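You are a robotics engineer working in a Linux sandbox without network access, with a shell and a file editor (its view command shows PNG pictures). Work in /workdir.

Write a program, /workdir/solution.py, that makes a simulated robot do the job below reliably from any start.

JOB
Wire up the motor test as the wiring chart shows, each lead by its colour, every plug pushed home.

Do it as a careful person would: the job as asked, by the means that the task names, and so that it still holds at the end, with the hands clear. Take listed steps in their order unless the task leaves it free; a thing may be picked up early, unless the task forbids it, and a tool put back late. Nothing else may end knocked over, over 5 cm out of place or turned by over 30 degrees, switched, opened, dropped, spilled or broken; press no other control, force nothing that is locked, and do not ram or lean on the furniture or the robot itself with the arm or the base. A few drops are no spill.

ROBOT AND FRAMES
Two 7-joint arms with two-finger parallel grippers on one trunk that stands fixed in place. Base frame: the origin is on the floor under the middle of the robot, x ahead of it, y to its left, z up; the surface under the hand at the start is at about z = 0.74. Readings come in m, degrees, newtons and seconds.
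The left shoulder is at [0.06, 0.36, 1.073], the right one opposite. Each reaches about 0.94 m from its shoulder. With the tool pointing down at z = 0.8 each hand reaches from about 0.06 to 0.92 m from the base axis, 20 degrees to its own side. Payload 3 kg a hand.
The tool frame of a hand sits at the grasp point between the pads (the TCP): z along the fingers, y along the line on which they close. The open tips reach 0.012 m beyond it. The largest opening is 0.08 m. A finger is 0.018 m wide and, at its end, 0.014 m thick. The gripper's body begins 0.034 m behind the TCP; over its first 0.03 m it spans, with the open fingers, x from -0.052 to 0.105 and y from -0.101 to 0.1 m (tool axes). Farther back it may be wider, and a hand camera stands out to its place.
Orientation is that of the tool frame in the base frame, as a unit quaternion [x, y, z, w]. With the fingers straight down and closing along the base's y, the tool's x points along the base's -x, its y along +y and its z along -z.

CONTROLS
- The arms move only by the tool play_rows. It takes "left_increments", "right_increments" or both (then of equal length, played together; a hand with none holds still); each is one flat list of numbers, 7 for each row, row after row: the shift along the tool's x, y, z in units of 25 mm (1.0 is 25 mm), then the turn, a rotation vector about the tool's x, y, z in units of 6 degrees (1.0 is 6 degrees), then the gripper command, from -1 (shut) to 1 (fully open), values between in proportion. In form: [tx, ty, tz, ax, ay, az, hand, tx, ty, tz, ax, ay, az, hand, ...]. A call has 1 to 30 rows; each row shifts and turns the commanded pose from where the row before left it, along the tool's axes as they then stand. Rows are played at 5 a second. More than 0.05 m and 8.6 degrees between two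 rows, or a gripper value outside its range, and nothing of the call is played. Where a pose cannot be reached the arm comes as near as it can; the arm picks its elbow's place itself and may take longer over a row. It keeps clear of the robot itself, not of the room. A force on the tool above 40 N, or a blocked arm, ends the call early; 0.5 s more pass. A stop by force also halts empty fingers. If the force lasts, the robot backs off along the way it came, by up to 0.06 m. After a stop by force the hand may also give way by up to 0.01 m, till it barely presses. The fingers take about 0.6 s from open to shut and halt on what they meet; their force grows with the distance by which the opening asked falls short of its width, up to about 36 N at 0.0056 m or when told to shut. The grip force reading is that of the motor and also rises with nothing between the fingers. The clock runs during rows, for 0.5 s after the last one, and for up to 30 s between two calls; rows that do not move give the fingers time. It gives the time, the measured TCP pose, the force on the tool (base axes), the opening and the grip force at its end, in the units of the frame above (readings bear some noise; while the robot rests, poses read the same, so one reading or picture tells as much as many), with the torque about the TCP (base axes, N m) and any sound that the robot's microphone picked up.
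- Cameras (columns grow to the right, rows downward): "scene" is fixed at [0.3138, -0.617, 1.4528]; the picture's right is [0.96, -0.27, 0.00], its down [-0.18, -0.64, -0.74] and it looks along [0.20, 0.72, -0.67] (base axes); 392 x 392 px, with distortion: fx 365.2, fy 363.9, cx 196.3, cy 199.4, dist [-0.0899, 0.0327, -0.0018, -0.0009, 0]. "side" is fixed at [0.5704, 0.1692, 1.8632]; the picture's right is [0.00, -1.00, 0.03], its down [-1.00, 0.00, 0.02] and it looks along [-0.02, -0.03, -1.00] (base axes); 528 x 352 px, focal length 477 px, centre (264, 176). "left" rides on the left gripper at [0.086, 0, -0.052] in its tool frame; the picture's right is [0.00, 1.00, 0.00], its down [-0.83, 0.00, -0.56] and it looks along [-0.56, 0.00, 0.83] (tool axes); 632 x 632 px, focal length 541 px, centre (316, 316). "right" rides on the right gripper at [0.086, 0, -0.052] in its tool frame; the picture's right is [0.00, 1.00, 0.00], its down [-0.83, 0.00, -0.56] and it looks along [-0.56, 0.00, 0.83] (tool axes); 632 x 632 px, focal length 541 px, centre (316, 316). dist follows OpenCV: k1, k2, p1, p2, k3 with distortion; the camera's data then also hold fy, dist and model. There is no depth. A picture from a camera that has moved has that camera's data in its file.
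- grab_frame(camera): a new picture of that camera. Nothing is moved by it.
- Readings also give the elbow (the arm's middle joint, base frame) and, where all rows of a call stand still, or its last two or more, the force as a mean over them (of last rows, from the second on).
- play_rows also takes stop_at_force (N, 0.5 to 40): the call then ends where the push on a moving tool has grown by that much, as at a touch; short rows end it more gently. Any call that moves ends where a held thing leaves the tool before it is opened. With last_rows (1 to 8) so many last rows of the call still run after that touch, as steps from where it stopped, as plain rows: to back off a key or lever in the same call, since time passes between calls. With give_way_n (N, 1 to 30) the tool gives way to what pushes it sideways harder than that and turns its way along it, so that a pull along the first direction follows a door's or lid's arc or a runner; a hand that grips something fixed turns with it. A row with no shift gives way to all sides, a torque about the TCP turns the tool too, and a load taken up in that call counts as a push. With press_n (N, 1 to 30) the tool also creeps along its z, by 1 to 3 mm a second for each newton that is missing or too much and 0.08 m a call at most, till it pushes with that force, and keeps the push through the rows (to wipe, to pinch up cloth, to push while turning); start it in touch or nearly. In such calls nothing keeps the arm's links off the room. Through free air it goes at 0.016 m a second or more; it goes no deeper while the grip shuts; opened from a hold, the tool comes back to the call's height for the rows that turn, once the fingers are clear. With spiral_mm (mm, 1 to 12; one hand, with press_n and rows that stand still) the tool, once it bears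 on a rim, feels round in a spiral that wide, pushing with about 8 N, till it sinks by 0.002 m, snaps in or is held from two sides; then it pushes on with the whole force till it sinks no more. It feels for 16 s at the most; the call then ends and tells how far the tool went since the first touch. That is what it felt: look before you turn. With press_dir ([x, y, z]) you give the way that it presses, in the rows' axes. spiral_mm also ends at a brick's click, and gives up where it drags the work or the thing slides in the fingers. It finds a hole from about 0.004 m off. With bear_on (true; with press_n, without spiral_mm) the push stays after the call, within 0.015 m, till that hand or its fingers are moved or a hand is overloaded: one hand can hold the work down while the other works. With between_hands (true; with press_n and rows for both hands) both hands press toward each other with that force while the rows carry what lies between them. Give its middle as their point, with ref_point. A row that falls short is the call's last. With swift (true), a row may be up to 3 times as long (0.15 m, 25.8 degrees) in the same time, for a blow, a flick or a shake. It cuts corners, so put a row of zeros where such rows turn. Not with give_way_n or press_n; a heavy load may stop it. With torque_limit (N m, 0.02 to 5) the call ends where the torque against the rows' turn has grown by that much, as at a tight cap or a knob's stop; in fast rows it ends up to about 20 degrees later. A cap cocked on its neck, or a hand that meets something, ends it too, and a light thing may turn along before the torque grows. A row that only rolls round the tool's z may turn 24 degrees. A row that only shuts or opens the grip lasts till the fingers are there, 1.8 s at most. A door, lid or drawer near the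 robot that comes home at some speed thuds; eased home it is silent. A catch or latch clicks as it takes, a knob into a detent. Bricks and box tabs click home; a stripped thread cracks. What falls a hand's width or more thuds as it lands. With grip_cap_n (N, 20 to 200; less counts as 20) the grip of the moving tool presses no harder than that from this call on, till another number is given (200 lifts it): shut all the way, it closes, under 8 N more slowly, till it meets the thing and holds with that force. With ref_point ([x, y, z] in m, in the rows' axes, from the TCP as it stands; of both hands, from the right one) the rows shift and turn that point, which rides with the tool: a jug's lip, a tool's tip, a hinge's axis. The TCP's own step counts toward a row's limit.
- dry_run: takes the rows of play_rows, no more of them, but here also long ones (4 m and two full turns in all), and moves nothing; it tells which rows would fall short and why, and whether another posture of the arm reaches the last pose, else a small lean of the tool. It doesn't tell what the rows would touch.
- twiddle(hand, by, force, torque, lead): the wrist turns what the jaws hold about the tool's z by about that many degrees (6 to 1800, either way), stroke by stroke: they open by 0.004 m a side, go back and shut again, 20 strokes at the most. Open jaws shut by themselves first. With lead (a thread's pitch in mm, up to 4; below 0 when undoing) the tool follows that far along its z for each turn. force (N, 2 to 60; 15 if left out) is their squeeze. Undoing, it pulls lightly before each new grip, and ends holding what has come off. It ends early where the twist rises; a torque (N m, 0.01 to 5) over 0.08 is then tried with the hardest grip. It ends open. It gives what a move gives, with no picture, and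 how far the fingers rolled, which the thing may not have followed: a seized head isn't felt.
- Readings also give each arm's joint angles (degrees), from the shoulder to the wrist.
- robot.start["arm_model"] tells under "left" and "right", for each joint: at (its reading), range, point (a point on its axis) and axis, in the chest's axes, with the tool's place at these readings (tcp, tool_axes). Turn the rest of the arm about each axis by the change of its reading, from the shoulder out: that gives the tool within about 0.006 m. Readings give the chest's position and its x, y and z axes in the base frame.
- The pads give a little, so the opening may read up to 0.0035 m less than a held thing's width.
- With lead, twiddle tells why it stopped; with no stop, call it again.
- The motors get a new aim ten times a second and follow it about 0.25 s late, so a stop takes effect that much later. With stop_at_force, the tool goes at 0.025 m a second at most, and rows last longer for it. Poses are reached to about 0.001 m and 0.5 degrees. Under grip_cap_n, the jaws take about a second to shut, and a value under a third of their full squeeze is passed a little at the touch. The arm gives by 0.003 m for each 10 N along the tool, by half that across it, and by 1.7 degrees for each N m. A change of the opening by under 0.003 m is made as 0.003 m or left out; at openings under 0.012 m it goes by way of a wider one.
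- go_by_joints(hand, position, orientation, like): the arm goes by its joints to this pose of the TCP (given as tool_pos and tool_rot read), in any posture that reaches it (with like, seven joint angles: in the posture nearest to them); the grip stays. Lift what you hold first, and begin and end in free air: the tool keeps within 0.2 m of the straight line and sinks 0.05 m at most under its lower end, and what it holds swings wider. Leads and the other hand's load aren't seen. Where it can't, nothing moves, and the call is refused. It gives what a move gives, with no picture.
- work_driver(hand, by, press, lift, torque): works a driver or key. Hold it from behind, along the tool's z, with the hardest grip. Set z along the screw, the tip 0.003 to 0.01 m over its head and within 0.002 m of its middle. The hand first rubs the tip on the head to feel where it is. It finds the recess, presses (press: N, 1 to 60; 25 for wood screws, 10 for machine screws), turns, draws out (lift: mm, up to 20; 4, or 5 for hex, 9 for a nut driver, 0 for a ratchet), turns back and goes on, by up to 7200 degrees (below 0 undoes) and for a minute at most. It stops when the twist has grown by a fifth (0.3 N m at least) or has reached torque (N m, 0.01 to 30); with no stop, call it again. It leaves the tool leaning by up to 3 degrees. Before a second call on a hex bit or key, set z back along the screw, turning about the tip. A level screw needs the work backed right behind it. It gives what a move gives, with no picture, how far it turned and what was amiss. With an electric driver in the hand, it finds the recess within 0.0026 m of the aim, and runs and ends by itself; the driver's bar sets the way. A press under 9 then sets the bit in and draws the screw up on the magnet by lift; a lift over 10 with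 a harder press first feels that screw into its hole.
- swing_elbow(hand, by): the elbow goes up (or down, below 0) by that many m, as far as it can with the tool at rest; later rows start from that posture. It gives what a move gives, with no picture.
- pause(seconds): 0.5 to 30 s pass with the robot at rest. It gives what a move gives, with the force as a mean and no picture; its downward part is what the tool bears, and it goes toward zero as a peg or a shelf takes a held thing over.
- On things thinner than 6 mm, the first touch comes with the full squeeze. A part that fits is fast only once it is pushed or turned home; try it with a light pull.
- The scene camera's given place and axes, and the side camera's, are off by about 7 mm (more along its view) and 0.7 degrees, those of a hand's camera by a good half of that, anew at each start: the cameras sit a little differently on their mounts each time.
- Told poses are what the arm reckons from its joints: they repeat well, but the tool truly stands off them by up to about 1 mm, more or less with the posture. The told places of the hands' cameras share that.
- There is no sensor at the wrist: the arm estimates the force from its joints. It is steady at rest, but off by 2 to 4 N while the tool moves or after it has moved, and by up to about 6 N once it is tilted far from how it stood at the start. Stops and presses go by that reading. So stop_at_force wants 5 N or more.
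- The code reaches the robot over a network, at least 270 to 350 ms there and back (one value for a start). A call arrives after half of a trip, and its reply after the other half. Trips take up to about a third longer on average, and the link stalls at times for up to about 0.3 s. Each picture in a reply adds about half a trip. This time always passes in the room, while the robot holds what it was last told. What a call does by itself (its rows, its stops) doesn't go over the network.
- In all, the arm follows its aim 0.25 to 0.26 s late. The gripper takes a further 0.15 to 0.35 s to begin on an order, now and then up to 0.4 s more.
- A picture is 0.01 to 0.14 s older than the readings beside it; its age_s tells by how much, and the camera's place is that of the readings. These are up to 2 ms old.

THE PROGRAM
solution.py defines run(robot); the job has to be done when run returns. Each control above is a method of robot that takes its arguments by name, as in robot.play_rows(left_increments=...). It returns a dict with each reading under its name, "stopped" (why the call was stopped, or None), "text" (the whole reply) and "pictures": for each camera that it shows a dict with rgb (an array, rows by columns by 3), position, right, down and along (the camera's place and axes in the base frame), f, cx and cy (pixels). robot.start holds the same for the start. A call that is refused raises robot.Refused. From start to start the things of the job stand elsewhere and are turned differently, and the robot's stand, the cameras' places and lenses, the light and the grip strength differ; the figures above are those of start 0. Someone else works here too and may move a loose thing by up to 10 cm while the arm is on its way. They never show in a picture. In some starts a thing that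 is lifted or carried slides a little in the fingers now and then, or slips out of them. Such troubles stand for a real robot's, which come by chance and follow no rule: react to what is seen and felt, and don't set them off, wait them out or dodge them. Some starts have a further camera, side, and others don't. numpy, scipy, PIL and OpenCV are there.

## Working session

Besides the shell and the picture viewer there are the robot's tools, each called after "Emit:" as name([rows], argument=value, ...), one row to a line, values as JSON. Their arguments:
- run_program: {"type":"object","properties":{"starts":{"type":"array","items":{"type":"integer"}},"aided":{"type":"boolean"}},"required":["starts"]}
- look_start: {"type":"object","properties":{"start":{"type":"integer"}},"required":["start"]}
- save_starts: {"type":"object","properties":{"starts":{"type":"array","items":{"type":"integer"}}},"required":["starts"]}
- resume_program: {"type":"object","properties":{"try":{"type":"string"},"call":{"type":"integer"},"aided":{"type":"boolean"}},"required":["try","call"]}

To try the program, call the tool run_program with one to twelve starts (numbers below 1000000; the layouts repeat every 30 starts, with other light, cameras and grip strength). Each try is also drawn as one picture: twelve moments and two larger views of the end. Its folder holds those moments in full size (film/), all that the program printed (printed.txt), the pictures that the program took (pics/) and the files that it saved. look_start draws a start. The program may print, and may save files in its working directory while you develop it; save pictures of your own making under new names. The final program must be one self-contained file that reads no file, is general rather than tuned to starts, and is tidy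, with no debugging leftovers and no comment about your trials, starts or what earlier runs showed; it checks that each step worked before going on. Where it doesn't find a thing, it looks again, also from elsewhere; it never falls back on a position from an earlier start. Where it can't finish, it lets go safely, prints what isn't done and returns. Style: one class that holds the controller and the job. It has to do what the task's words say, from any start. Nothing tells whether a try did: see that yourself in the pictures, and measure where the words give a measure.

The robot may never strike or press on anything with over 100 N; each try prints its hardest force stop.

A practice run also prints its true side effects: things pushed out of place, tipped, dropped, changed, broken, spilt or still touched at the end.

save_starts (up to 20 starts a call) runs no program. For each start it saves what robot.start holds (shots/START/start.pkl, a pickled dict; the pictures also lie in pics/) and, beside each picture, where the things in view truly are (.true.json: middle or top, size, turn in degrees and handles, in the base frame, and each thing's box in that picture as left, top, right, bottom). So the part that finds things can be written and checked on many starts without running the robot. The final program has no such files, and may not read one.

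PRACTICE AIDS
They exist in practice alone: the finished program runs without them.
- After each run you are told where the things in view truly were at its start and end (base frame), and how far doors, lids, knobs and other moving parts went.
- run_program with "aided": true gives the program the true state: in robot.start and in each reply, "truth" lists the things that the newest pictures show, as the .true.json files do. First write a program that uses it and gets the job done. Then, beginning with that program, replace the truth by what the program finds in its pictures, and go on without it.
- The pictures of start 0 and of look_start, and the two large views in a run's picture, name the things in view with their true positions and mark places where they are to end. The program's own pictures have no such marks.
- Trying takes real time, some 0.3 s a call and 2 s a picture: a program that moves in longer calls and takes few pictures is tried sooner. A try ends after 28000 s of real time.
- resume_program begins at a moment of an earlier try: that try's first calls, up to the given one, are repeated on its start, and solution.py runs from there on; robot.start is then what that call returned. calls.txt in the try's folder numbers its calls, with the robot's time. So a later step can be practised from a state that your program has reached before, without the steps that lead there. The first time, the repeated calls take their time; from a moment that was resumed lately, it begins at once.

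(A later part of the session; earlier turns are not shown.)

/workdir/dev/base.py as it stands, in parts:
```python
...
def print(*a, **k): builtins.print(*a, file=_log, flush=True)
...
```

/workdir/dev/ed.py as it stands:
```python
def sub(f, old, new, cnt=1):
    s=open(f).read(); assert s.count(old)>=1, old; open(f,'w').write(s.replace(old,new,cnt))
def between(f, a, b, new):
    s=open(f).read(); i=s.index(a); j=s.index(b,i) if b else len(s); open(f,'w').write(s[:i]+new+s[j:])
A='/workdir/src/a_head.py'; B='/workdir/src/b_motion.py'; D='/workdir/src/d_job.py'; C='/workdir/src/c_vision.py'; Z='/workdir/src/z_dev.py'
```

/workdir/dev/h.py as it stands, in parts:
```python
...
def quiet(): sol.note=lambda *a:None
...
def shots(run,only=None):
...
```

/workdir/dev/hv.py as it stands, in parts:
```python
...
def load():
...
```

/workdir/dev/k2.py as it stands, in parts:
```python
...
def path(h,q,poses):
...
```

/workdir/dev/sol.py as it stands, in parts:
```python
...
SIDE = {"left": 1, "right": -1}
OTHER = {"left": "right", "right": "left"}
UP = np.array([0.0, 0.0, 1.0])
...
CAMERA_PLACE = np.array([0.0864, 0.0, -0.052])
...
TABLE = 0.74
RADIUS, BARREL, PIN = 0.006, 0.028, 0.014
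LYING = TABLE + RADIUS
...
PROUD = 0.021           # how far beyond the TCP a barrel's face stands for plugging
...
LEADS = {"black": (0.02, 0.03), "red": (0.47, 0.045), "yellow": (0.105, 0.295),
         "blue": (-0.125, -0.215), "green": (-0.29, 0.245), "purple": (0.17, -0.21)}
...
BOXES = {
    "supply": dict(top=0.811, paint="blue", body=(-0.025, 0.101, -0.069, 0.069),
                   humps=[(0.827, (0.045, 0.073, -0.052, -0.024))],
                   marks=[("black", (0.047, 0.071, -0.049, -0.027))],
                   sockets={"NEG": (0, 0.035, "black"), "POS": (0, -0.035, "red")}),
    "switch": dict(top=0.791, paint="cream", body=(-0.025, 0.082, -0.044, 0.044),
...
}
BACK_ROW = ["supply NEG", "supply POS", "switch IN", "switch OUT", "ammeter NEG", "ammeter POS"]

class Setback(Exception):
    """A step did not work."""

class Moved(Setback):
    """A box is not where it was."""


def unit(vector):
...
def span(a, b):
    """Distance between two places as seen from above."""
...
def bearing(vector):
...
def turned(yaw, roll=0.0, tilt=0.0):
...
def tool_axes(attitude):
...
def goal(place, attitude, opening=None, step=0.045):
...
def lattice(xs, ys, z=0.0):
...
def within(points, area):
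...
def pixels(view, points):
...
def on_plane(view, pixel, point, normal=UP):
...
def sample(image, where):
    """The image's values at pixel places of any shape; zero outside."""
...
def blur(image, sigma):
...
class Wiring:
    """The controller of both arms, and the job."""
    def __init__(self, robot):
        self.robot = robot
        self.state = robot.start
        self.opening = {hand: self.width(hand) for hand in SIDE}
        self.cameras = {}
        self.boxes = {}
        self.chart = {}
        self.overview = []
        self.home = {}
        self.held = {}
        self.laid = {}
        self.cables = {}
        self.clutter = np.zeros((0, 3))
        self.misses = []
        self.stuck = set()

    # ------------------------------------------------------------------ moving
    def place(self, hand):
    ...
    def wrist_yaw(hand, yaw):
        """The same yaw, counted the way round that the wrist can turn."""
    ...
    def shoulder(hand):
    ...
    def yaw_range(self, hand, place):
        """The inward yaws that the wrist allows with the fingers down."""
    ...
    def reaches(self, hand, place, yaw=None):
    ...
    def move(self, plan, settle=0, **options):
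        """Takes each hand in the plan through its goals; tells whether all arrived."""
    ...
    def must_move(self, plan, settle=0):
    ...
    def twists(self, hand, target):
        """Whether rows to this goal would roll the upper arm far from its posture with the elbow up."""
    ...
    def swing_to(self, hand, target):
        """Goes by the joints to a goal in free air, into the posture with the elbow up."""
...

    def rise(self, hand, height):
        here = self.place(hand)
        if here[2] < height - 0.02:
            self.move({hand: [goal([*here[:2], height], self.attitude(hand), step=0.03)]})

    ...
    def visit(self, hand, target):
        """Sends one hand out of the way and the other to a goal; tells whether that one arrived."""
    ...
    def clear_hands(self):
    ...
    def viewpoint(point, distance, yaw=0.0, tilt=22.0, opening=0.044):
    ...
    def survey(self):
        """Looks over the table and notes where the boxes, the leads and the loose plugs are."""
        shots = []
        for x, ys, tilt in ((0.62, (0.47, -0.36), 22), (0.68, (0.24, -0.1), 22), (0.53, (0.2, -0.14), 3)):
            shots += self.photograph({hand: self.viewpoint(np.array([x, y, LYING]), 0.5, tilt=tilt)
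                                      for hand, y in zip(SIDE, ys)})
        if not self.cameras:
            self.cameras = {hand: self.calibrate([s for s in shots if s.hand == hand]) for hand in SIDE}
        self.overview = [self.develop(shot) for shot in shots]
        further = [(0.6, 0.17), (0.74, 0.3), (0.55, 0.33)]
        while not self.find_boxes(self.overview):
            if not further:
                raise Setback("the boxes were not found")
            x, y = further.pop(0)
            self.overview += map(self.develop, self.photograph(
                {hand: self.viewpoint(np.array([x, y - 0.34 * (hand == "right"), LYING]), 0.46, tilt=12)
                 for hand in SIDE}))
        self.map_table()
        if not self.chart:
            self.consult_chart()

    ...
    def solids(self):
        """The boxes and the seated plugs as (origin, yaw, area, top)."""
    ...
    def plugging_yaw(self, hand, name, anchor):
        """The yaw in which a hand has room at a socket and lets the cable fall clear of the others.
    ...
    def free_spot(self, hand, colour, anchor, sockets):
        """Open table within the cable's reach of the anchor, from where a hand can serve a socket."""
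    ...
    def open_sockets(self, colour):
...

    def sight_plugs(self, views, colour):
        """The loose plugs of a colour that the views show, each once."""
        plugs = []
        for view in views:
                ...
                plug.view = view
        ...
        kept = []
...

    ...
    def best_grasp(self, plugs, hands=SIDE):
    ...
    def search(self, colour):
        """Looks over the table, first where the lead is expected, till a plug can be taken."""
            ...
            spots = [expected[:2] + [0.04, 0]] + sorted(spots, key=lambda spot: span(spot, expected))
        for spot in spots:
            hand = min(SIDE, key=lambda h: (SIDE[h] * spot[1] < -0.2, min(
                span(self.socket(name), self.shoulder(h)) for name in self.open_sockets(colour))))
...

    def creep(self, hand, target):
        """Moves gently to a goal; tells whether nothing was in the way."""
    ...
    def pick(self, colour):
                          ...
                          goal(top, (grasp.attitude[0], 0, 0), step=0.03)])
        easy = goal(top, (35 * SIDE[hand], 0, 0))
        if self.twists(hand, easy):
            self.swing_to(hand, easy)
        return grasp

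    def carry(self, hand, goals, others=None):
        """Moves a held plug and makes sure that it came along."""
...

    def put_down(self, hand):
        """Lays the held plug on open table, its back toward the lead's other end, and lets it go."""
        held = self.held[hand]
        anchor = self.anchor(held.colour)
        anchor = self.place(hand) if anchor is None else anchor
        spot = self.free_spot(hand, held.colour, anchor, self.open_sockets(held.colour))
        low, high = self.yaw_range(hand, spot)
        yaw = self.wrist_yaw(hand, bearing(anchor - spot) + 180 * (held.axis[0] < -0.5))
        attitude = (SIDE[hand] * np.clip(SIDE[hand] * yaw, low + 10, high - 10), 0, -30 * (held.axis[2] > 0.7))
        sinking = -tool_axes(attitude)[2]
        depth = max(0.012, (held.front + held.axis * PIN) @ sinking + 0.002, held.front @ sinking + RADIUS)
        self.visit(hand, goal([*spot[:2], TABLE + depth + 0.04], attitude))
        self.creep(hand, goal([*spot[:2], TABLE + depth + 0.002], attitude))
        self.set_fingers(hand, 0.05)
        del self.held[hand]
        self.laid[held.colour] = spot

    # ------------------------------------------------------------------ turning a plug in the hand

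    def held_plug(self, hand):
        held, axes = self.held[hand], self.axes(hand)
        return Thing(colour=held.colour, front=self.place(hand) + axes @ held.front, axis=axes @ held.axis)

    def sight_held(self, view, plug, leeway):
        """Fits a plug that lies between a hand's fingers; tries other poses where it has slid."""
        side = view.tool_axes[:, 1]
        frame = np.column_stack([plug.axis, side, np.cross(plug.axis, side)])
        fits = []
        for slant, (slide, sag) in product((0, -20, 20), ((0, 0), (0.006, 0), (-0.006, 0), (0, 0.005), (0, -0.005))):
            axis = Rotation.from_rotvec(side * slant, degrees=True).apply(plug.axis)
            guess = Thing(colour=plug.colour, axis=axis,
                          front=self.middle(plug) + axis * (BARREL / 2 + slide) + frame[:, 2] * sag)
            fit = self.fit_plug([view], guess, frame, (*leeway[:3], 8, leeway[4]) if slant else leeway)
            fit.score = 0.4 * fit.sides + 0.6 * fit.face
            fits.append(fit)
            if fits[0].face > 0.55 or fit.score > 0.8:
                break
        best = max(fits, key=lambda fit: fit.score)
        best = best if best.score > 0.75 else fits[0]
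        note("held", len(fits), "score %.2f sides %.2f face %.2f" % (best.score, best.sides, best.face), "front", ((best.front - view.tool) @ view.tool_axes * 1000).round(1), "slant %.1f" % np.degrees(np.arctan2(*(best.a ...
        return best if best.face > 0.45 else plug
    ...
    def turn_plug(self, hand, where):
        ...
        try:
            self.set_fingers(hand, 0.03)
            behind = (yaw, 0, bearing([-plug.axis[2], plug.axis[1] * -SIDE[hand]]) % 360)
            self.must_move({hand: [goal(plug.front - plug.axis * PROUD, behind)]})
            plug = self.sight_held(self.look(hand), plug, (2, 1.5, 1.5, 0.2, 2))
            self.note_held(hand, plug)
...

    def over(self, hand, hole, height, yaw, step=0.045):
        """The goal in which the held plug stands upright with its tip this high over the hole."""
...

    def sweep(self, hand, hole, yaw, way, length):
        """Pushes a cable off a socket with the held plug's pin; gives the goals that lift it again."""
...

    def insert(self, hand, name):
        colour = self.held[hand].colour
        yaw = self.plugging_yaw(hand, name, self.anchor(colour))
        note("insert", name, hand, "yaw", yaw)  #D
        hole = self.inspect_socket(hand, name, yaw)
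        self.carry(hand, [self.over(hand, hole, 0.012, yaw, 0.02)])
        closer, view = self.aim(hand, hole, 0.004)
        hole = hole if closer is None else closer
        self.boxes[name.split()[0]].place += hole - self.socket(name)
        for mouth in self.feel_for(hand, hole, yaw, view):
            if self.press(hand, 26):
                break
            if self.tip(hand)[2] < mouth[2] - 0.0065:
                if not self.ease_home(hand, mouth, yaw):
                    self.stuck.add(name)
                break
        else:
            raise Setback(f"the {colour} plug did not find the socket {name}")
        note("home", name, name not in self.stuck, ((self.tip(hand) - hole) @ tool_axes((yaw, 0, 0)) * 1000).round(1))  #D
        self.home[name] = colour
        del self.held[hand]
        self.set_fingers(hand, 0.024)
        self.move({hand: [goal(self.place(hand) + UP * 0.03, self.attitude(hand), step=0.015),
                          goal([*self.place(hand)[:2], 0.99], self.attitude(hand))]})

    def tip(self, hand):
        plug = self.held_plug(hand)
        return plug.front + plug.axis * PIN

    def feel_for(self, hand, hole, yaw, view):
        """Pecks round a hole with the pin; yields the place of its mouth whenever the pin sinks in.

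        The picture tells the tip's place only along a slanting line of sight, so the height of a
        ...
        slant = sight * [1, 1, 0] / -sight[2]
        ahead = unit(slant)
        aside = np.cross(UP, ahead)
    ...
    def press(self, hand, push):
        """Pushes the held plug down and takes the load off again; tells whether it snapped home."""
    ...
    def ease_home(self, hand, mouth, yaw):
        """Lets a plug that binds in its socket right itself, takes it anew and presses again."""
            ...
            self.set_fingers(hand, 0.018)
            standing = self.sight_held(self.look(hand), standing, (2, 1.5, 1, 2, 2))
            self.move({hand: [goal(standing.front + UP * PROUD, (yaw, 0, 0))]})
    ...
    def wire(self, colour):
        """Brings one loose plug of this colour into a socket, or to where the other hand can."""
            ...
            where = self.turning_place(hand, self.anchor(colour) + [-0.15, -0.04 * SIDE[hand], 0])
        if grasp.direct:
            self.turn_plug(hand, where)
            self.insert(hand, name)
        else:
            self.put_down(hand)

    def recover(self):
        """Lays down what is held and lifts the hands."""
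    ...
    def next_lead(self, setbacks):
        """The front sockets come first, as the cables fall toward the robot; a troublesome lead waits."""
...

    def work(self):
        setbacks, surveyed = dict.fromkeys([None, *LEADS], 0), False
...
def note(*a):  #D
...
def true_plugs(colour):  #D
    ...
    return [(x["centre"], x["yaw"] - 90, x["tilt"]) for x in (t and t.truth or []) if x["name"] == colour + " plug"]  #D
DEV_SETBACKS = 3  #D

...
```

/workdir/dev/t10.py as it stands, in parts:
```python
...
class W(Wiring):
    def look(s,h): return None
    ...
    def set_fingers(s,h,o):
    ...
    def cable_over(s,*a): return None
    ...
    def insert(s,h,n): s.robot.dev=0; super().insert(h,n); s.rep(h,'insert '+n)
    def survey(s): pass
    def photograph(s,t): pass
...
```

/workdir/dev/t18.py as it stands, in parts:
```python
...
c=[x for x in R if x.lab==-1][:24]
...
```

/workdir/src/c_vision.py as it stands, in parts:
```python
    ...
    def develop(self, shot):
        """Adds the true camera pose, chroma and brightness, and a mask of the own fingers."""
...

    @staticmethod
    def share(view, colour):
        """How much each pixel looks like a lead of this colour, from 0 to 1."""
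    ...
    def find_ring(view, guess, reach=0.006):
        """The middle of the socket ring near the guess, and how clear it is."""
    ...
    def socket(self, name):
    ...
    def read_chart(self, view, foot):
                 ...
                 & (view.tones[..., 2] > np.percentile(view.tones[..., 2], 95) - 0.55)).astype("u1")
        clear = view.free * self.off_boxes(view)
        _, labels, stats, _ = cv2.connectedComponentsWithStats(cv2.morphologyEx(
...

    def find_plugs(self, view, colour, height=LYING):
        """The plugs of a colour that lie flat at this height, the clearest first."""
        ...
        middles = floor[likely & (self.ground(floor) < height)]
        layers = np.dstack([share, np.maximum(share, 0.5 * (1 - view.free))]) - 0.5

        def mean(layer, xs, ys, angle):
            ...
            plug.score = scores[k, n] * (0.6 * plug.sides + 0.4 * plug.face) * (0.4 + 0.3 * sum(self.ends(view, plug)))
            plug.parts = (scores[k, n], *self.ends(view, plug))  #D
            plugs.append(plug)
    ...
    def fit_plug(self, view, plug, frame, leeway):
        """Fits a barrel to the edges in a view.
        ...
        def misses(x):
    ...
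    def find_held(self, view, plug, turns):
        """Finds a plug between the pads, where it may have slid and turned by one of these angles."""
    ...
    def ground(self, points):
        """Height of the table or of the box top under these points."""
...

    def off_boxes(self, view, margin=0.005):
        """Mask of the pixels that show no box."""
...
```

```bash
cd /workdir/dev; cat > e40.py <<'EOF'
from ed import *
# ---- state
sub(B, '''        self.misses = []
''', '''        self.misses = []
        self.tip_error = dict.fromkeys(SIDE, 0.002)
''')
sub(B, '''    def rise(self, hand, height):''', '''    def untwist(self, hand):
        """Lifts a hand and brings it into an easy posture."""
        self.rise(hand, 0.97)
        easy = goal(self.place(hand), (35 * SIDE[hand], 0, 0))
        if self.twists(hand, easy):
            self.swing_to(hand, easy)

    def rise(self, hand, height):''')
sub(A, '''BACK_ROW = [''', '''GROUNDS = sorted({TABLE, *(box["top"] for box in BOXES.values())})
BACK_ROW = [''')
# ---- loose plugs at any ground
between(C, '''    def find_plugs(self''', '''        layers = np.dstack''', '''    def find_plugs(self, view, colour, ground=TABLE):
        """The plugs of a colour that lie flat on ground of this height, the clearest first."""
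        share = self.share(view, colour) * view.free
        steps = np.arange(-0.4, 0.4, 0.0015)
        floor = lattice(steps, steps) + on_plane(view, view.centre, (ground + RADIUS) * UP)
        where = pixels(view, floor)
        image = sample(share, where)
        likely = (blur(image, 2) > 0.5) & (blur(image, 10) < 0.6) & (sample(self.off_solids(view, ground, 0), where) > 0.5)
        middles = floor[likely]
        middles = middles[(self.ground(middles) == ground) & within(middles, WORKTOP)]
''')
sub(C, '''            plug.parts = (''', '''            plug.view, plug.ground = view, ground
            plug.parts = (''')
between(C, '''    def off_boxes(self''', None, '''    def off_solids(self, view, ground=TABLE, margin=0.005):
        """Mask of the pixels that show no box or seated plug that rises above this ground."""
        mask = np.ones(view.free.shape, "f4")
        for origin, yaw, (x0, x1, y0, y1), top in self.solids():
            if top > ground:
                corners = np.array(list(product((x0 - margin, x1 + margin), (y0 - margin, y1 + margin), (ground, top))))
                where = pixels(view, corners @ turned(yaw).T + origin * [1, 1, 0])
                cv2.fillConvexPoly(mask, cv2.convexHull(np.clip(where, -1e4, 1e4).astype("i4")), 0.0)
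        return mask

    def stands_in(self, view, name):
        """How much of its plug a view shows upright in a socket, from 0 to 1."""
        steps = np.arange(-0.006, 0.0061, 0.002)
        feet = lattice(steps, steps).reshape(-1, 1, 3) + self.socket(name)
        where = pixels(view, feet + np.linspace(0.003, 0.036, 12)[:, None] * UP)
        return float(sample(blur(self.share(view, self.home[name]) * view.free, 2), where).mean(1).max())

''')
sub(C, 'self.off_boxes(view)', 'self.off_solids(view)')
sub(D, 'self.off_boxes(view)', 'self.off_solids(view)')
sub(A, '''RADIUS, BARREL''', '''WORKTOP = (0.2, 0.88, -0.7, 0.75)
RADIUS, BARREL''')

between(D, '''    def sight_plugs(self''', '''    @staticmethod
    def middle''', '''    def sight_plugs(self, views, colour, least=0.4, grounds=(TABLE,)):
        """The loose plugs of a colour that the views show at least so clearly, each once."""
        plugs = [plug for view, ground in product(views, grounds) for plug in self.find_plugs(view, colour, ground)]
        kept = []
        for plug in sorted(plugs, key=lambda p: -p.score):
            if (plug.score > least and any(self.reaches(hand, plug.front) for hand in SIDE)
                    and all(span(self.middle(plug), self.middle(other)) > 0.02 for other in kept)):
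                kept.append(plug)
        return kept[:len(self.open_sockets(colour))]

''')
between(D, '''        for spot in spots:
            hand = min(SIDE''', '''    def creep(self''', '''        views = []
        for spot in spots:
            hand = min(SIDE, key=lambda h: (SIDE[h] * spot[1] < -0.2, min(
                span(self.socket(name), self.shoulder(h)) for name in self.open_sockets(colour))))
            self.visit(hand, self.viewpoint(np.array([*spot, LYING]), 0.4, tilt=15))
            views.append(self.look(hand))
            grasp = self.best_grasp(self.sight_plugs(views[-1:], colour))
            if grasp:
                return grasp
        grasp = self.best_grasp(self.sight_plugs(views, colour, 0.25, GROUNDS))
        if grasp is None:
            raise Setback(f"no {colour} plug could be found and taken")
        return grasp

    def approach(self, colour):
        """Brings a hand over a loose plug of this colour and gives the grasp, as seen from there."""
        seen = [] if colour in self.laid else self.sight_plugs(self.overview, colour)
        grasp = self.best_grasp(seen) or self.search(colour)
        for _ in range(5):
            hand = grasp.hand
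            hover = goal(grasp.place + UP * 0.1, (grasp.attitude[0], 0, 0), grasp.opening)
            if not self.visit(hand, hover):
                self.misses.append(grasp)
                raise Setback(f"the hand did not get over the {colour} plug")
            view = self.look(hand)
            grasp = self.best_grasp(self.sight_plugs([view], colour) or [
                plug for plug in self.find_plugs(view, colour, grasp.plug.ground)
                if span(self.middle(plug), self.middle(grasp.plug)) < 0.012])
            if grasp is None:
                grasp = self.search(colour)
            elif (grasp.hand == hand and span(grasp.place, hover.place) < 0.05
                  and abs(grasp.attitude[0] - hover.attitude[0]) < 50):
                return grasp
        raise Setback(f"the {colour} plug did not stay in sight")

''')
sub(D, '''        easy = goal(top, (35 * SIDE[hand], 0, 0))
        if self.twists(hand, easy):
            self.swing_to(hand, easy)
''', '''        self.untwist(hand)
''')
between(D, '''    def put_down(self''', '''        try:
            self.set_fingers(hand, 0.03)''', '''    def put_down(self, hand):
        """Lays the held plug on open table, its back toward the lead's other end, and lets it go."""
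        held = self.held[hand]
        anchor = self.anchor(held.colour)
        anchor = self.place(hand) if anchor is None else anchor
        spot = self.free_spot(hand, held.colour, anchor, self.open_sockets(held.colour))
        low, high = self.yaw_range(hand, spot)
        yaw = self.wrist_yaw(hand, bearing(anchor - spot) + 180 * (held.axis[0] < -0.5))
        yaw = SIDE[hand] * np.clip(SIDE[hand] * yaw, low + 10, high - 10)
        depth = max(0.012, *(held.front[2] + held.axis[2] * length + radius
                             for length, radius in ((PIN, 0.002), (0, RADIUS), (-0.042, 0.004))))
        self.visit(hand, goal([*spot[:2], TABLE + depth + 0.04], (yaw, 0, 0)))
        self.creep(hand, goal([*spot[:2], TABLE + depth + 0.002], (yaw, 0, 0)))
        del self.held[hand]
        self.laid[held.colour] = spot
        self.set_fingers(hand, 0.026)
        clear = goal([*spot[:2], 0.87], (yaw, 0, 0), step=0.02)
        for opening, roll, tilt in ((0.08, 25, 25), (0.004, -25, -25), (None, 0, 0)):
            self.move({hand: [clear]})
            if opening is None or any(span(plug.front, spot) < 0.12
                                      for plug in self.find_plugs(self.look(hand), held.colour)):
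                return
            note("shake")  #D
            self.move({hand: [goal(clear.place, (yaw, roll, tilt), opening), goal(clear.place, (yaw, -roll, tilt))]})

    # ------------------------------------------------------------------ turning a plug in the hand

    def held_plug(self, hand):
        held, axes = self.held[hand], self.axes(hand)
        return Thing(colour=held.colour, front=self.place(hand) + axes @ held.front, axis=axes @ held.axis)

    def slant(self, hand):
        """The angle from the fingers to the held plug, counted toward the camera."""
        return bearing(self.held[hand].axis[::-2])

    def sits_well(self, hand):
        """Whether the held plug points along the fingers and stands out as far as it should."""
        held = self.held[hand]
        return (abs(self.slant(hand)) < 18 and abs(held.front[2] - PROUD) < 0.007
                and abs(self.middle(held)[0]) < 0.006)

    def refit(self, view, plug, leeway):
        """Corrects the place of a plug that is between a hand's fingers, if its face shows clearly."""
        side = view.tool_axes[:, 1]
        fit = self.fit_plug(view, plug, np.column_stack([plug.axis, side, np.cross(plug.axis, side)]), leeway)
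        best = fit if fit.face > 0.45 else plug  #D
        note("held", "score %.2f sides %.2f face %.2f" % (getattr(plug, "score", 0), fit.sides, fit.face), "front", ((best.front - view.tool) @ view.tool_axes * 1000).round(1), "slant %.1f" % np.degrees(np.arctan2(*(best.axis @ view.tool_axes)[::2])), "TRUE", [((np.array(c) - view.tool) @ view.tool_axes * 1000).round(1).tolist() + [y, t] for c, y, t in true_plugs(plug.colour) if span(c, view.tool) < 0.05 and abs(c[2] - view.tool[2]) < 0.04])  #D
        return fit if fit.face > 0.45 else plug

    def sight_held(self, hand):
        """Looks how the held plug sits between the pads by now; gives the view."""
        view, plug = self.look(hand), self.held_plug(hand)
        found = self.find_held(view, plug, range(-100, 101, 5))
        self.note_held(hand, self.refit(view, found if found.score > 1.3 else plug, (1, 1, 1, 0.1, 0.3)))
        return view

    def note_held(self, hand, plug):
        axes = self.axes(hand)
        self.held[hand] = Thing(colour=plug.colour, front=(plug.front - self.place(hand)) @ axes,
                                axis=unit(plug.axis @ axes * [1, 0, 1]))

    def turn_plug(self, hand, where):
        """Has the other hand hold the pin while this one takes the barrel from behind."""
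        helper, yaw = OTHER[hand], 90 * SIDE[hand]

        def pointing(plug):
            return bearing([-plug.axis[2], plug.axis[1] * -SIDE[hand]]) % 360

        def at_pin(plug, back):
            attitude = (yaw, 0, pointing(plug) - 200)
            return goal(plug.front + plug.axis * 0.004 - tool_axes(attitude)[:, 2] * (0.012 + back), attitude,
                        0.026, 0.045 if back else 0.02)

        wanted = Thing(front=where, axis=tool_axes((yaw, 0, 125))[:, 2])
        for _ in range(4):
            slant = self.slant(hand)
            if not -25 < slant < 108:
                raise Setback(f"the {self.held[hand].colour} plug lay the wrong way in the fingers")
            attitude = (yaw, 0, np.clip(125 - slant, 25, 125))
            self.carry(hand, [goal(where - tool_axes(attitude) @ self.held[hand].front, attitude, step=0.03)],
                       {helper: [at_pin(wanted, 0.2)]})
            self.sight_held(hand)
            plug = self.held_plug(hand)
            if abs(self.slant(hand) - slant) < 10:
                self.must_move({helper: [at_pin(plug, 0.03), at_pin(plug, 0)]})
                if 0.0012 < self.set_fingers(helper, 0) < 0.0045:
                    break
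                self.set_fingers(helper, 0.026)
                self.move({helper: [at_pin(plug, 0.12)]})
        else:
            raise Setback(f"the pin of the {plug.colour} plug was missed")
''')
sub(D, '''            behind = (yaw, 0, bearing([-plug.axis[2], plug.axis[1] * -SIDE[hand]]) % 360)
''', '''            behind = (yaw, 0, pointing(plug))
''')
sub(D, '''            plug = self.sight_held(self.look(hand), plug, (2, 1.5, 1.5, 0.2, 2))''', '''            plug = self.refit(self.look(hand), plug, (2, 1.5, 1.5, 0.2, 2))''')
between(D, '''    def over(self''', '''    def sweep(self''', '''    def tip_in_hand(self, hand):
        """The tip of the held pin in the tool's axes; pictures show it too far along the line of sight."""
        held = self.held[hand]
        return held.front + held.axis * PIN + self.tip_error[hand] * np.array([0.7, 0, -1])

    def tip(self, hand):
        return self.place(hand) + self.axes(hand) @ self.tip_in_hand(hand)

    def over(self, hand, hole, height, yaw, step=0.045):
        """The goal in which the held plug stands upright with its tip this high over the hole."""
        attitude = (yaw, 0, -self.slant(hand))
        return goal(hole + UP * height - tool_axes(attitude) @ self.tip_in_hand(hand), attitude, step=step)

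    def sight_socket(self, hand, name, yaw, lift):
        """Looks at a socket from above, or from beside where it glares; gives its hole and the view."""
        hole = self.socket(name)
        for shift in ((0, 0, 0), (0, 0.04, 0), (0, -0.04, 0), (0.04, 0, 0.02)):
            self.carry(hand, lift + [self.over(hand, hole + turned(yaw) @ shift, 0.065, yaw, 0.03)])
            view, lift = self.sight_held(hand), []
            found, clearness = self.find_ring(view, hole, 0.014)
            note("ring", ((found - hole) * 1000).round(1), "%.2f" % clearness)  #D
            if not self.sits_well(hand):
                raise Slid(f"the {self.held[hand].colour} plug slid in the fingers")
            if clearness > 0.08:
                self.boxes[name.split()[0]].place += found - hole
                return found, view
        raise Moved(f"the socket {name} was not where it had been")

    def line_up(self, hand, name, yaw):
        """Clears a socket of cables and brings the pin close over it; gives the place of its hole."""
        high, lift = self.over(hand, self.socket(name), 0.97 - PROUD - PIN - self.socket(name)[2], yaw), []
        if self.twists(hand, high):
            self.swing_to(hand, high)
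        for length in (0.014, 0.02, 0.026, None):
            hole, view = self.sight_socket(hand, name, yaw, lift)
            way = self.cable_over(view, hole, self.laid)
            if way is None or length is None:
                break
            lift = self.sweep(hand, hole, yaw, way, length)
        self.carry(hand, [self.over(hand, hole, 0.04, yaw, 0.03), self.over(hand, hole, 0.014, yaw, 0.02)])
        closer, clearness = self.find_ring(self.sight_held(hand), hole, 0.004)
        note("ring", ((closer - hole) * 1000).round(1), "%.2f" % clearness)  #D
        if not self.sits_well(hand):
            raise Slid(f"the {self.held[hand].colour} plug slid in the fingers")
        return closer if clearness > 0.08 else hole

''')
between(D, '''    def insert(self''', '''        ahead = unit(slant)''', '''    def insert(self, hand, name):
        """Presses the held plug into a socket and lets go of it there."""
        colour = self.held[hand].colour
        yaw = self.plugging_yaw(hand, name, self.anchor(colour))
        note("insert", name, hand, "yaw", yaw)  #D
        hole = self.line_up(hand, name, yaw)
        for mouth in self.feel_for(hand, hole, yaw):
            if self.press(hand, 26):
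                self.tip_error[hand] += 0.4 * np.clip(hole[2] - PIN - self.tip(hand)[2], -0.002, 0.002)
                break
            if self.tip(hand)[2] < mouth[2] - 0.0065:
                if not self.ease_home(hand, mouth, yaw):
                    self.stuck.add(name)
                break
        else:
            raise Slid(f"the {colour} plug did not find the socket {name}")
        note("home", name, name not in self.stuck, ((self.tip(hand) - hole) @ tool_axes((yaw, 0, 0)) * 1000).round(1), "tip_error %.1f" % (1000 * self.tip_error[hand]))  #D
        self.home[name] = colour
        del self.held[hand]
        self.set_fingers(hand, 0.024)
        self.move({hand: [goal(self.place(hand) + UP * 0.03, self.attitude(hand), step=0.015),
                          goal([*self.place(hand)[:2], 0.99], self.attitude(hand))]})

    def feel_for(self, hand, hole, yaw):
        """Pecks round a hole with the pin; yields the place of its mouth whenever the pin sinks in.

        The picture tells the tip's place only along a slanting line of sight, so the height of a
        touch beside the hole also tells how far beside it was.
        """
        sight = self.axes(hand) @ (self.tip_in_hand(hand) - CAMERA_PLACE)
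        slant = sight * [1, 1, 0] / -sight[2]
''')
sub(D, '''standing = self.sight_held(self.look(hand), standing, (2, 1.5, 1, 2, 2))''', '''standing = self.refit(self.look(hand), standing, (2, 1.5, 1, 2, 2))''')
sub(D, '''        if grasp.direct:
            self.turn_plug(hand, where)
            self.insert(hand, name)
        else:
            self.put_down(hand)
''', '''        if not grasp.direct:
            return self.put_down(hand)
        for tries_left in (2, 1, 0):
            if not self.sits_well(hand):
                self.turn_plug(hand, where)
            try:
                return self.insert(hand, name)
            except Slid as slid:
                note("SLID", slid)  #D
                if not tries_left:
                    raise
                self.untwist(hand)
''')
sub(A, '''class Moved(Setback):''', '''class Slid(Setback):
    """A held plug is not where it was thought to be."""


class Moved(Setback):''')
sub(D, '''            if not further:
                raise Setback("the boxes were not found")
''', '''            if not further and self.boxes:
                break
            if not further:
                raise Setback("the boxes were not found")
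''')
between(D, '''    def work(self''', None, '''    def check_seated(self):
        """Looks at every seated plug, and takes those that are gone off the list."""
        doubtful = set(self.home)
        for x, ys, tilt in ((0.6, (0.22, -0.12), 12), (0.66, (0.3, -0.04), 25), (0.55, (0.1, -0.24), 0)):
            if doubtful:
                views = [self.develop(shot) for shot in self.photograph(
                    {hand: self.viewpoint(np.array([x, y, LYING]), 0.48, tilt=tilt) for hand, y in zip(SIDE, ys)})]
                note("seated", {name: round(max(self.stands_in(view, name) for view in views), 2) for name in doubtful})  #D
                doubtful = {name for name in doubtful if max(self.stands_in(view, name) for view in views) < 0.45}
        for name in doubtful:
            del self.home[name]
            self.stuck.discard(name)
        return not doubtful

    def work(self):
        setbacks, surveyed = dict.fromkeys([None, *LEADS], 0), False
        for _ in range(60):
            colour = None
            try:
                self.recover()
                if not surveyed:
                    self.survey()
                    surveyed = True
                colour = self.next_lead(setbacks)
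                if sum(setbacks.values()) >= DEV_SETBACKS or self.state["clock"] > 1700:  #D
                    self.check_seated()  #D
                    break  #D
                if colour:
                    note("=====", colour, self.open_sockets(colour))  #D
                    self.wire(colour)
                elif self.check_seated():
                    break
                else:
                    raise Moved("a plug has left its socket")
            except Setback as setback:
                note("SETBACK", setback)  #D
                setbacks[colour] += 1
                surveyed = surveyed and not isinstance(setback, Moved)
                if setbacks[None] > 3:
                    break
        self.recover()
        self.clear_hands()
        print("not plugged:", [name for colour in self.chart for name in self.open_sockets(colour)], self.stuck)
''')
sub(Z,'DEV_SETBACKS = 3','DEV_SETBACKS = 4')
EOF
python3 e40.py && cd .. && python3 build.py lib && cat dev/t10.py dev/mock.py | head -150; cat dev/t17.py dev/t18.py
```

```text
1529 lines
from mock import *
import itertools
quiet()
S=pickle.load(open('boxes.pkl','rb'))
chart={'black':['supply NEG','stand A'],'red':['supply POS','switch IN'],'yellow':['switch OUT','ammeter POS'],'blue':['ammeter NEG','stand B'],'purple':['stand C','voltmeter NEG'],'green':['stand D','voltmeter POS']}
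rng=np.random.default_rng(int(sys.argv[1]) if len(sys.argv)>1 else 0)
class W(Wiring):
    def look(s,h): return None
    def sight_held(s,v,p,l): return p
    def set_fingers(s,h,o):
        s.opening[h]=o; w=(0.011 if h in s.held or s.picking else 0.0023) if o==0 else o; s.robot.op[h]=w; s.state=s.robot.reply(); return w
    def hindrance(s,p,sl): return 0
    def approach(s,colour):
        for _ in range(99):
            if colour in s.laid: P=s.laid[colour]+np.append(rng.normal(0,0.03,2),0); a=bearing(P-s.anchor(colour))+rng.normal(0,50)
            else: P=np.array([rng.uniform(.4,.7),rng.choice([-1,1])*rng.uniform(.25,.5),LYING]); a=180+rng.normal(0,40)
            g=s.best_grasp([Thing(colour=colour,front=P,axis=heading(a),score=1)])
            if g: break
        s.picking=True
        if not s.visit(g.hand,goal(g.place+UP*.1,(g.attitude[0],0,0),g.opening)): raise Setback('hover')
        return g
    def turn_plug(s,h,w):
        s.picking=False; s.rep(h,'pick'); super().turn_plug(h,w); s.rep(h,'turn %s'%w[:2].round(2))
    def rep(s,h,t):
        m=s.robot
        if min(m.worst.values())<12 or m.dev>0.1: print('  ',t,h,{k:round(v) for k,v in m.worst.items()},m.at.get(min(SIDE,key=m.worst.get)),'dev %.2f'%m.dev if m.dev>0.06 else '')
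        m.worst={h:999 for h in SIDE}; m.dev=0
    def aim(s,h,hole,r): return hole,None
    def cable_over(s,*a): return None
    def feel_for(s,h,hole,yaw,v): s.carry(h,[s.over(h,hole,-0.014,yaw)]); s.Y.append('%s%d'%(h[0],yaw*SIDE[h])); yield hole
    def insert(s,h,n): s.robot.dev=0; super().insert(h,n); s.rep(h,'insert '+n)
    def survey(s): pass
    def photograph(s,t): pass
for k,bx in S.items():
    m=Mock(); w=W(m); w.boxes=bx; w.chart=chart; w.Y=[]; w.picking=False
    sol.note=lambda *a: print('  ',*a) if a[0] in('SETBACK','SWING REFUSED') else None
    w.work(); print(k,round(m.clock),list(zip([n.split()[0][0]+n.split()[1] for n in w.home],w.Y)))
from h import *
import kin
class Mock:
    Refused=KeyError
    def __init__(s):
        s.q={h:np.array(kin.M[h]['at']) for h in SIDE}; s.cmd={h:kin.fk(h,s.q[h])[:2] for h in SIDE}; s.op={h:0.08 for h in SIDE}; s.clock=0; s.at={}; s.worst={h:999 for h in SIDE}; s.start=s.reply(); s.dev=0
    def reply(s):
        r=dict(stopped=None,clock=s.clock,heard='snap')
        for h in SIDE:
            p,a,_,pt=kin.fk(h,s.q[h]); r.update({h+'_tool_pos':p,h+'_tool_rot':Rotation.from_matrix(a).as_quat(),h+'_opening':s.op[h],h+'_joint angles':s.q[h].copy(),h+'_ft_force':np.zeros(3),h+'_grasp_force':30})
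        return r
    def margin(s,h):
        q=s.q[h]; m=np.minimum(q-kin.LIM[:,0],kin.LIM[:,1]-q); m[3]=min(m[3]+10,q[3]-35); return m
    def play_rows(s,**kw):
        for h in SIDE:
            if h+'_increments' in kw:
                P,A=kin.fk(h,s.q[h])[:2]; rows=np.reshape(kw[h+'_increments'],(-1,7))
                for r in rows:
                    P=P+A@r[:3]*0.025; A=A@Rotation.from_rotvec(r[3:6]*6,degrees=True).as_matrix()
                    if np.abs(r[:6]).max()>1e-9: s.q[h],e,ea=kin.follow(h,s.q[h],P,A,it=2)
                    if s.margin(h).min()<s.worst[h]: s.worst[h]=s.margin(h).min(); s.at[h]='q%d %s %s'%(s.margin(h).argmin()+1,P.round(2),I(s.q[h]))
        s.clock+=len(rows)*0.2+0.9
        return s.reply()
    def go_by_joints(s,hand,position,orientation,like):
        A=Rotation.from_quat(orientation).as_matrix(); q=np.array(like,float)
        p0,a0=kin.fk(hand,q)[:2]; rv=Rotation.from_matrix(A@a0.T).as_rotvec()
        for t in np.linspace(0.1,1,10): q,e,ea=kin.follow(hand,q,p0+t*(np.array(position)-p0),Rotation.from_rotvec(t*rv).as_matrix()@a0,it=2)
        for k in range(15):
            J=kin.fk(hand,q)[2]; q=q+0.7*(np.eye(7)-np.linalg.pinv(J)@J)@(like-q); q,e,ea=kin.follow(hand,q,np.array(position),A,it=2)
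        if e>0.003 or ea>1: raise KeyError
        a,b=kin.fk(hand,s.q[hand])[0],np.array(position)
        s.dev=max(np.linalg.norm(kin.fk(hand,s.q[hand]+t*(q-s.q[hand]))[0]-(a+t*(b-a))) for t in np.linspace(0,1,9))
        s.q[hand]=q; s.clock+=4.5
        return s.reply()
def I(q): return np.round(q).astype(int)
from h import *
import re,time
quiet()
def do(run):
    d='/workdir/runs/%s/'%run
    L=open(d+'log.txt').read().splitlines()
    heldn={int(l.split()[0]) for l in L if re.match(r'\s*\d+\s+\d+ held',l)}
    colat={}; 
    for l in L:
        m=re.match(r'\s*(\d+)\s+\d+ ===== (\w+)',l)
        if m: colat[int(m[1])]=m[2]
    ss=shots(run); w=Wiring.__new__(Wiring); w.home={}
    first=ss[:6]
    if os.path.exists(d+'w.pkl'): w.cameras,w.boxes,_=pickle.load(open(d+'w.pkl','rb'))[:3]
    else:
        w.cameras={h:w.calibrate([s for s in first if s.hand==h]) for h in SIDE}
        w.find_boxes([w.develop(s) for s in first]); pickle.dump((w.cameras,w.boxes,{}),open(d+'w.pkl','wb'))
    out=[]
    for s in ss[7:]:
        if s.n in heldn or not s.truth: continue
        cur=[c for n,c in sorted(colat.items()) if n<s.n]
        if not cur: continue
        v=w.develop(s)
        for col in {cur[-1],'black'}:
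            tr=[t for t in s.truth if t['name']==col+' plug' and t['centre'][2]<0.757]
            got=set()
            for p in w.find_plugs(v,col):
                m=w.middle(p); lab=0
                for i,t in enumerate(tr):
                    if span(t['centre'],m)<0.011:
                        da=abs(wrap(bearing(p.axis)-(t['yaw']-90))); lab=1 if min(da,180-da)<25 else 2; got.add(i)
                if col=='purple': lab=3
                c=pixels(v,m); k=v.focal/np.linalg.norm(v.place-m)
                M=cv2.getRotationMatrix2D(tuple(c),0,1500/k); M[:,2]+=[75,75]-c
                im=cv2.warpAffine(np.clip(v.rgb*1.3,0,255).astype('u1')[...,::-1].copy(),M,(150,150))
                f=(pixels(v,p.front+p.axis*0.03)-c)*1500/k+75; cv2.circle(im,tuple(f.astype(int)),3,(0,255,255),-1)
                out.append(Thing(run=run,n=s.n,col=col,lab=lab,score=p.score,sides=p.sides,face=p.face,parts=p.parts,im=im,m=m,dist=np.linalg.norm(v.place-m)))
            for i,t in enumerate(tr):
                if i not in got and sample(v.free*w.off_boxes(v),pixels(v,np.array(t['centre'])+[[0,0,0],[0.02,0,0],[-0.02,0,0],[0,0.02,0],[0,-0.02,0]])).min()>0.9:
                    m=np.array(t['centre']); c=pixels(v,m); k=v.focal/np.linalg.norm(v.place-m)
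                    M=cv2.getRotationMatrix2D(tuple(c),0,1500/k); M[:,2]+=[75,75]-c
                    out.append(Thing(run=run,n=s.n,col=col,lab=-1,score=0,parts=(),m=m,dist=np.linalg.norm(v.place-m),im=cv2.warpAffine(np.clip(v.rgb*1.3,0,255).astype('u1')[...,::-1].copy(),M,(150,150))))
    return out
if __name__=='__main__':
    from multiprocessing import Pool
    cv2.setNumThreads(1); t0=time.time()
    runs=[r for r in sorted(os.listdir('/workdir/runs')) if r[:3]>=sys.argv[1] and os.path.exists('/workdir/runs/%s/tape.pkl'%r)]
    R=sum(Pool(2).map(do,runs,1),[]); pickle.dump(R,open('lying.pkl','wb')); print(len(R),time.time()-t0)
from hv import *
R=pickle.load(open('lying.pkl','rb'))
for lab in (1,2,0,3,-1):
    r=[x for x in R if x.lab==lab]
    print(lab,len(r),np.percentile([x.score for x in r],[0,5,25,50,75,95,100]).round(2) if r else '')
def tag(x):
    im=x.im.copy(); cv2.putText(im,'%s %d %s'%(x.run[1:3]+'s'+x.run[9:],x.n,x.col[:3]),(2,12),0,0.4,(255,255,255),1); cv2.putText(im,'%d %.2f '%(x.lab,x.score)+' '.join('%.0f'%(p*10) for p in x.parts),(2,145),0,0.45,(255,255,255),1); return im
a=sorted([x for x in R if x.lab==1],key=lambda x:x.score)[:24]
b=sorted([x for x in R if x.lab in (0,2)],key=lambda x:-x.score)[:24]
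c=[x for x in R if x.lab==-1][:24]
d=sorted([x for x in R if x.lab==3 and x.score>0.25],key=lambda x:x.score)[:12]
pad=lambda l,n:[tag(x) for x in l]+[np.zeros((150,150,3),'u1')]*(n-len(l))
sheet(pad(a,24)+pad(b,24)+pad(c,24)+pad(d,12),12)
```

```bash
cd /workdir/dev; sed -i 's/w.off_boxes/w.off_solids/' t17.py; cat h.py; cat > t19.py <<'EOF'
from h import *
import re
quiet()
chart={'black':['supply NEG','stand A'],'red':['supply POS','switch IN'],'yellow':['switch OUT','ammeter POS'],'blue':['ammeter NEG','stand B'],'purple':['stand C','voltmeter NEG'],'green':['stand D','voltmeter POS']}
col={n:c for c,ns in chart.items() for n in ns}
for run in sorted(os.listdir('/workdir/runs')):
    d='/workdir/runs/%s/'%run
    if run[:3]<'012' or not os.path.exists(d+'w.pkl'): continue
    L=open(d+'log.txt').read()
    home=re.findall(r' home (\w+ \w+) ',L)
    if len(home)<3: continue
    ss=shots(run); w=Wiring.__new__(Wiring); w.cameras,w.boxes,_=pickle.load(open(d+'w.pkl','rb'))[:3]
    w.home=dict(col); vs=[w.develop(s) for s in ss[-2:]]
    print(run,' '.join('%s%s:%.2f'%('*' if n in home else '',n[0]+n.split()[1][0],max(w.stands_in(v,n) for v in vs)) for n in col))
    w.home={}; vs=[w.develop(s) for s in ss[:6]]; w.home=dict(col)
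    print('     empty   ',' '.join('%s:%.2f'%(n[0]+n.split()[1][0],max(w.stands_in(v,n) for v in vs)) for n in col))
EOF
timeout 550 python3 t19.py
```

```text
import sys; sys.path.insert(0,'/workdir/dev')
import sol
from sol import *
from mont import mont
def quiet(): sol.note=lambda *a:None
def surveyed(run):
    f='/workdir/runs/%s/w.pkl'%run
    w=Wiring(Tape(None,'/workdir/runs/'+run,9999))
    if os.path.exists(f):
        d=pickle.load(open(f,'rb')); w.cameras,w.boxes,w.chart=d[:3]; w.overview=[w.develop(s) for s in shots(run)[:6]]
    else:
        w.survey(); pickle.dump((w.cameras,w.boxes,w.chart),open(f,'wb'))
    return w
def tape(run):
    f=open('/workdir/runs/%s/tape.pkl'%run,'rb'); o=[]
    try:
        while 1: o.append(pickle.load(f))
    except Exception: return o
def shots(run,only=None):
    o=[]
    for n,(name,kw,r) in enumerate(tape(run)):
        if isinstance(r,str): continue
        if name!='grab_frame': st=r; continue
        h=kw['camera']; p=r['pictures'][h]
        if only is not None and n not in only or h not in SIDE: continue
        o.append(Thing(n=n,hand=h,rgb=cv2.imdecode(p['rgb'],1).astype('f4'),focal=p['f'],centre=np.array([p['cx'],p['cy']])-0.5,place=np.array(p['position']),axes=np.array([p[k] for k in('right','down','along')]).T,tool=np.array(st[h+'_tool_pos']),tool_axes=Rotation.from_quat(st[h+'_tool_rot']).as_matrix(),width=st[h+'_opening'],truth=r.get('truth')))
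    return o
def topview(views,res=0.002,z=TABLE):
    G=lattice(np.arange(0.95,0.2,-res),np.arange(0.75,-0.65,-res),z); m=0;c=1e-6
    for v in views:
        wh=pixels(v,G); wt=sample(v.free,wh)[...,None]*np.exp(-((wh-v.centre)**2).sum(2,keepdims=True)/90**2).astype('f8')*1e20
        m=m+wt*sample(v.rgb,wh)*400/np.median(v.rgb.sum(2)); c=c+wt
    return np.clip(m/c,0,255).astype('u1')[...,::-1].copy(),G
017_start6 *sN:0.93 *sA:0.98 sP:0.29 sI:0.01 sO:0.18 aP:0.00 aN:0.01 sB:0.09 sC:0.00 vN:0.00 *sD:0.95 *vP:0.90
     empty    sN:0.99 sA:0.29 sP:0.86 sI:0.01 sO:0.49 aP:0.00 aN:0.03 sB:0.08 sC:0.00 vN:0.00 sD:0.00 vP:0.00
018_start0 *sN:0.91 *sA:0.97 *sP:0.95 *sI:0.72 *sO:0.57 *aP:0.97 *aN:0.99 *sB:0.98 *sC:0.98 *vN:0.98 *sD:0.97 *vP:0.92
     empty    sN:0.93 sA:0.41 sP:0.71 sI:0.00 sO:0.34 aP:0.00 aN:0.04 sB:0.10 sC:0.00 vN:0.00 sD:0.00 vP:0.00
018_start3 *sN:0.96 *sA:0.99 *sP:0.95 *sI:0.95 *sO:0.98 *aP:0.97 *aN:0.99 *sB:0.98 *sC:0.98 *vN:0.73 *sD:0.96 *vP:0.00
     empty    sN:0.88 sA:0.22 sP:0.69 sI:0.00 sO:0.38 aP:0.00 aN:0.01 sB:0.06 sC:0.00 vN:0.00 sD:0.00 vP:0.00
018_start7 sN:0.20 sA:0.16 sP:0.23 sI:0.00 sO:0.06 aP:0.00 aN:0.01 sB:0.07 sC:0.00 *vN:0.00 *sD:0.94 *vP:0.00
     empty    sN:0.81 sA:0.09 sP:0.58 sI:0.00 sO:0.42 aP:0.00 aN:0.01 sB:0.09 sC:0.00 vN:0.00 sD:0.00 vP:0.00
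```

```bash
cd /workdir/dev; cat > t20.py <<'EOF'
from h import *
quiet()
run='018_start3'; d='/workdir/runs/%s/'%run
ss=shots(run); w=Wiring.__new__(Wiring); w.cameras,w.boxes,_=pickle.load(open(d+'w.pkl','rb'))[:3]; w.home={}
ims=[]
for s in ss[-2:]:
    v=w.develop(s); im=np.clip(v.rgb,0,255).astype('u1')[...,::-1].copy()
    for b in BOXES:
        for l in BOXES[b]['sockets']:
            p=w.socket(b+' '+l); a,c=pixels(v,np.array([p,p+UP*0.036])).astype(int); cv2.line(im,tuple(a),tuple(c),(255,255,0),1)
    ims.append(im)
cv2.imwrite('../v/a.png',np.hstack(ims)); print({b:w.boxes[b].place.round(2) for b in BOXES})
EOF
python3 t20.py
```

```text
{'supply': array([0.67, 0.11, 0.81]), 'switch': array([ 0.69, -0.03,  0.79]), 'ammeter': array([ 0.68, -0.16,  0.79]), 'voltmeter': array([ 0.52, -0.17,  0.79]), 'stand': array([0.56, 0.03, 0.77])}
```

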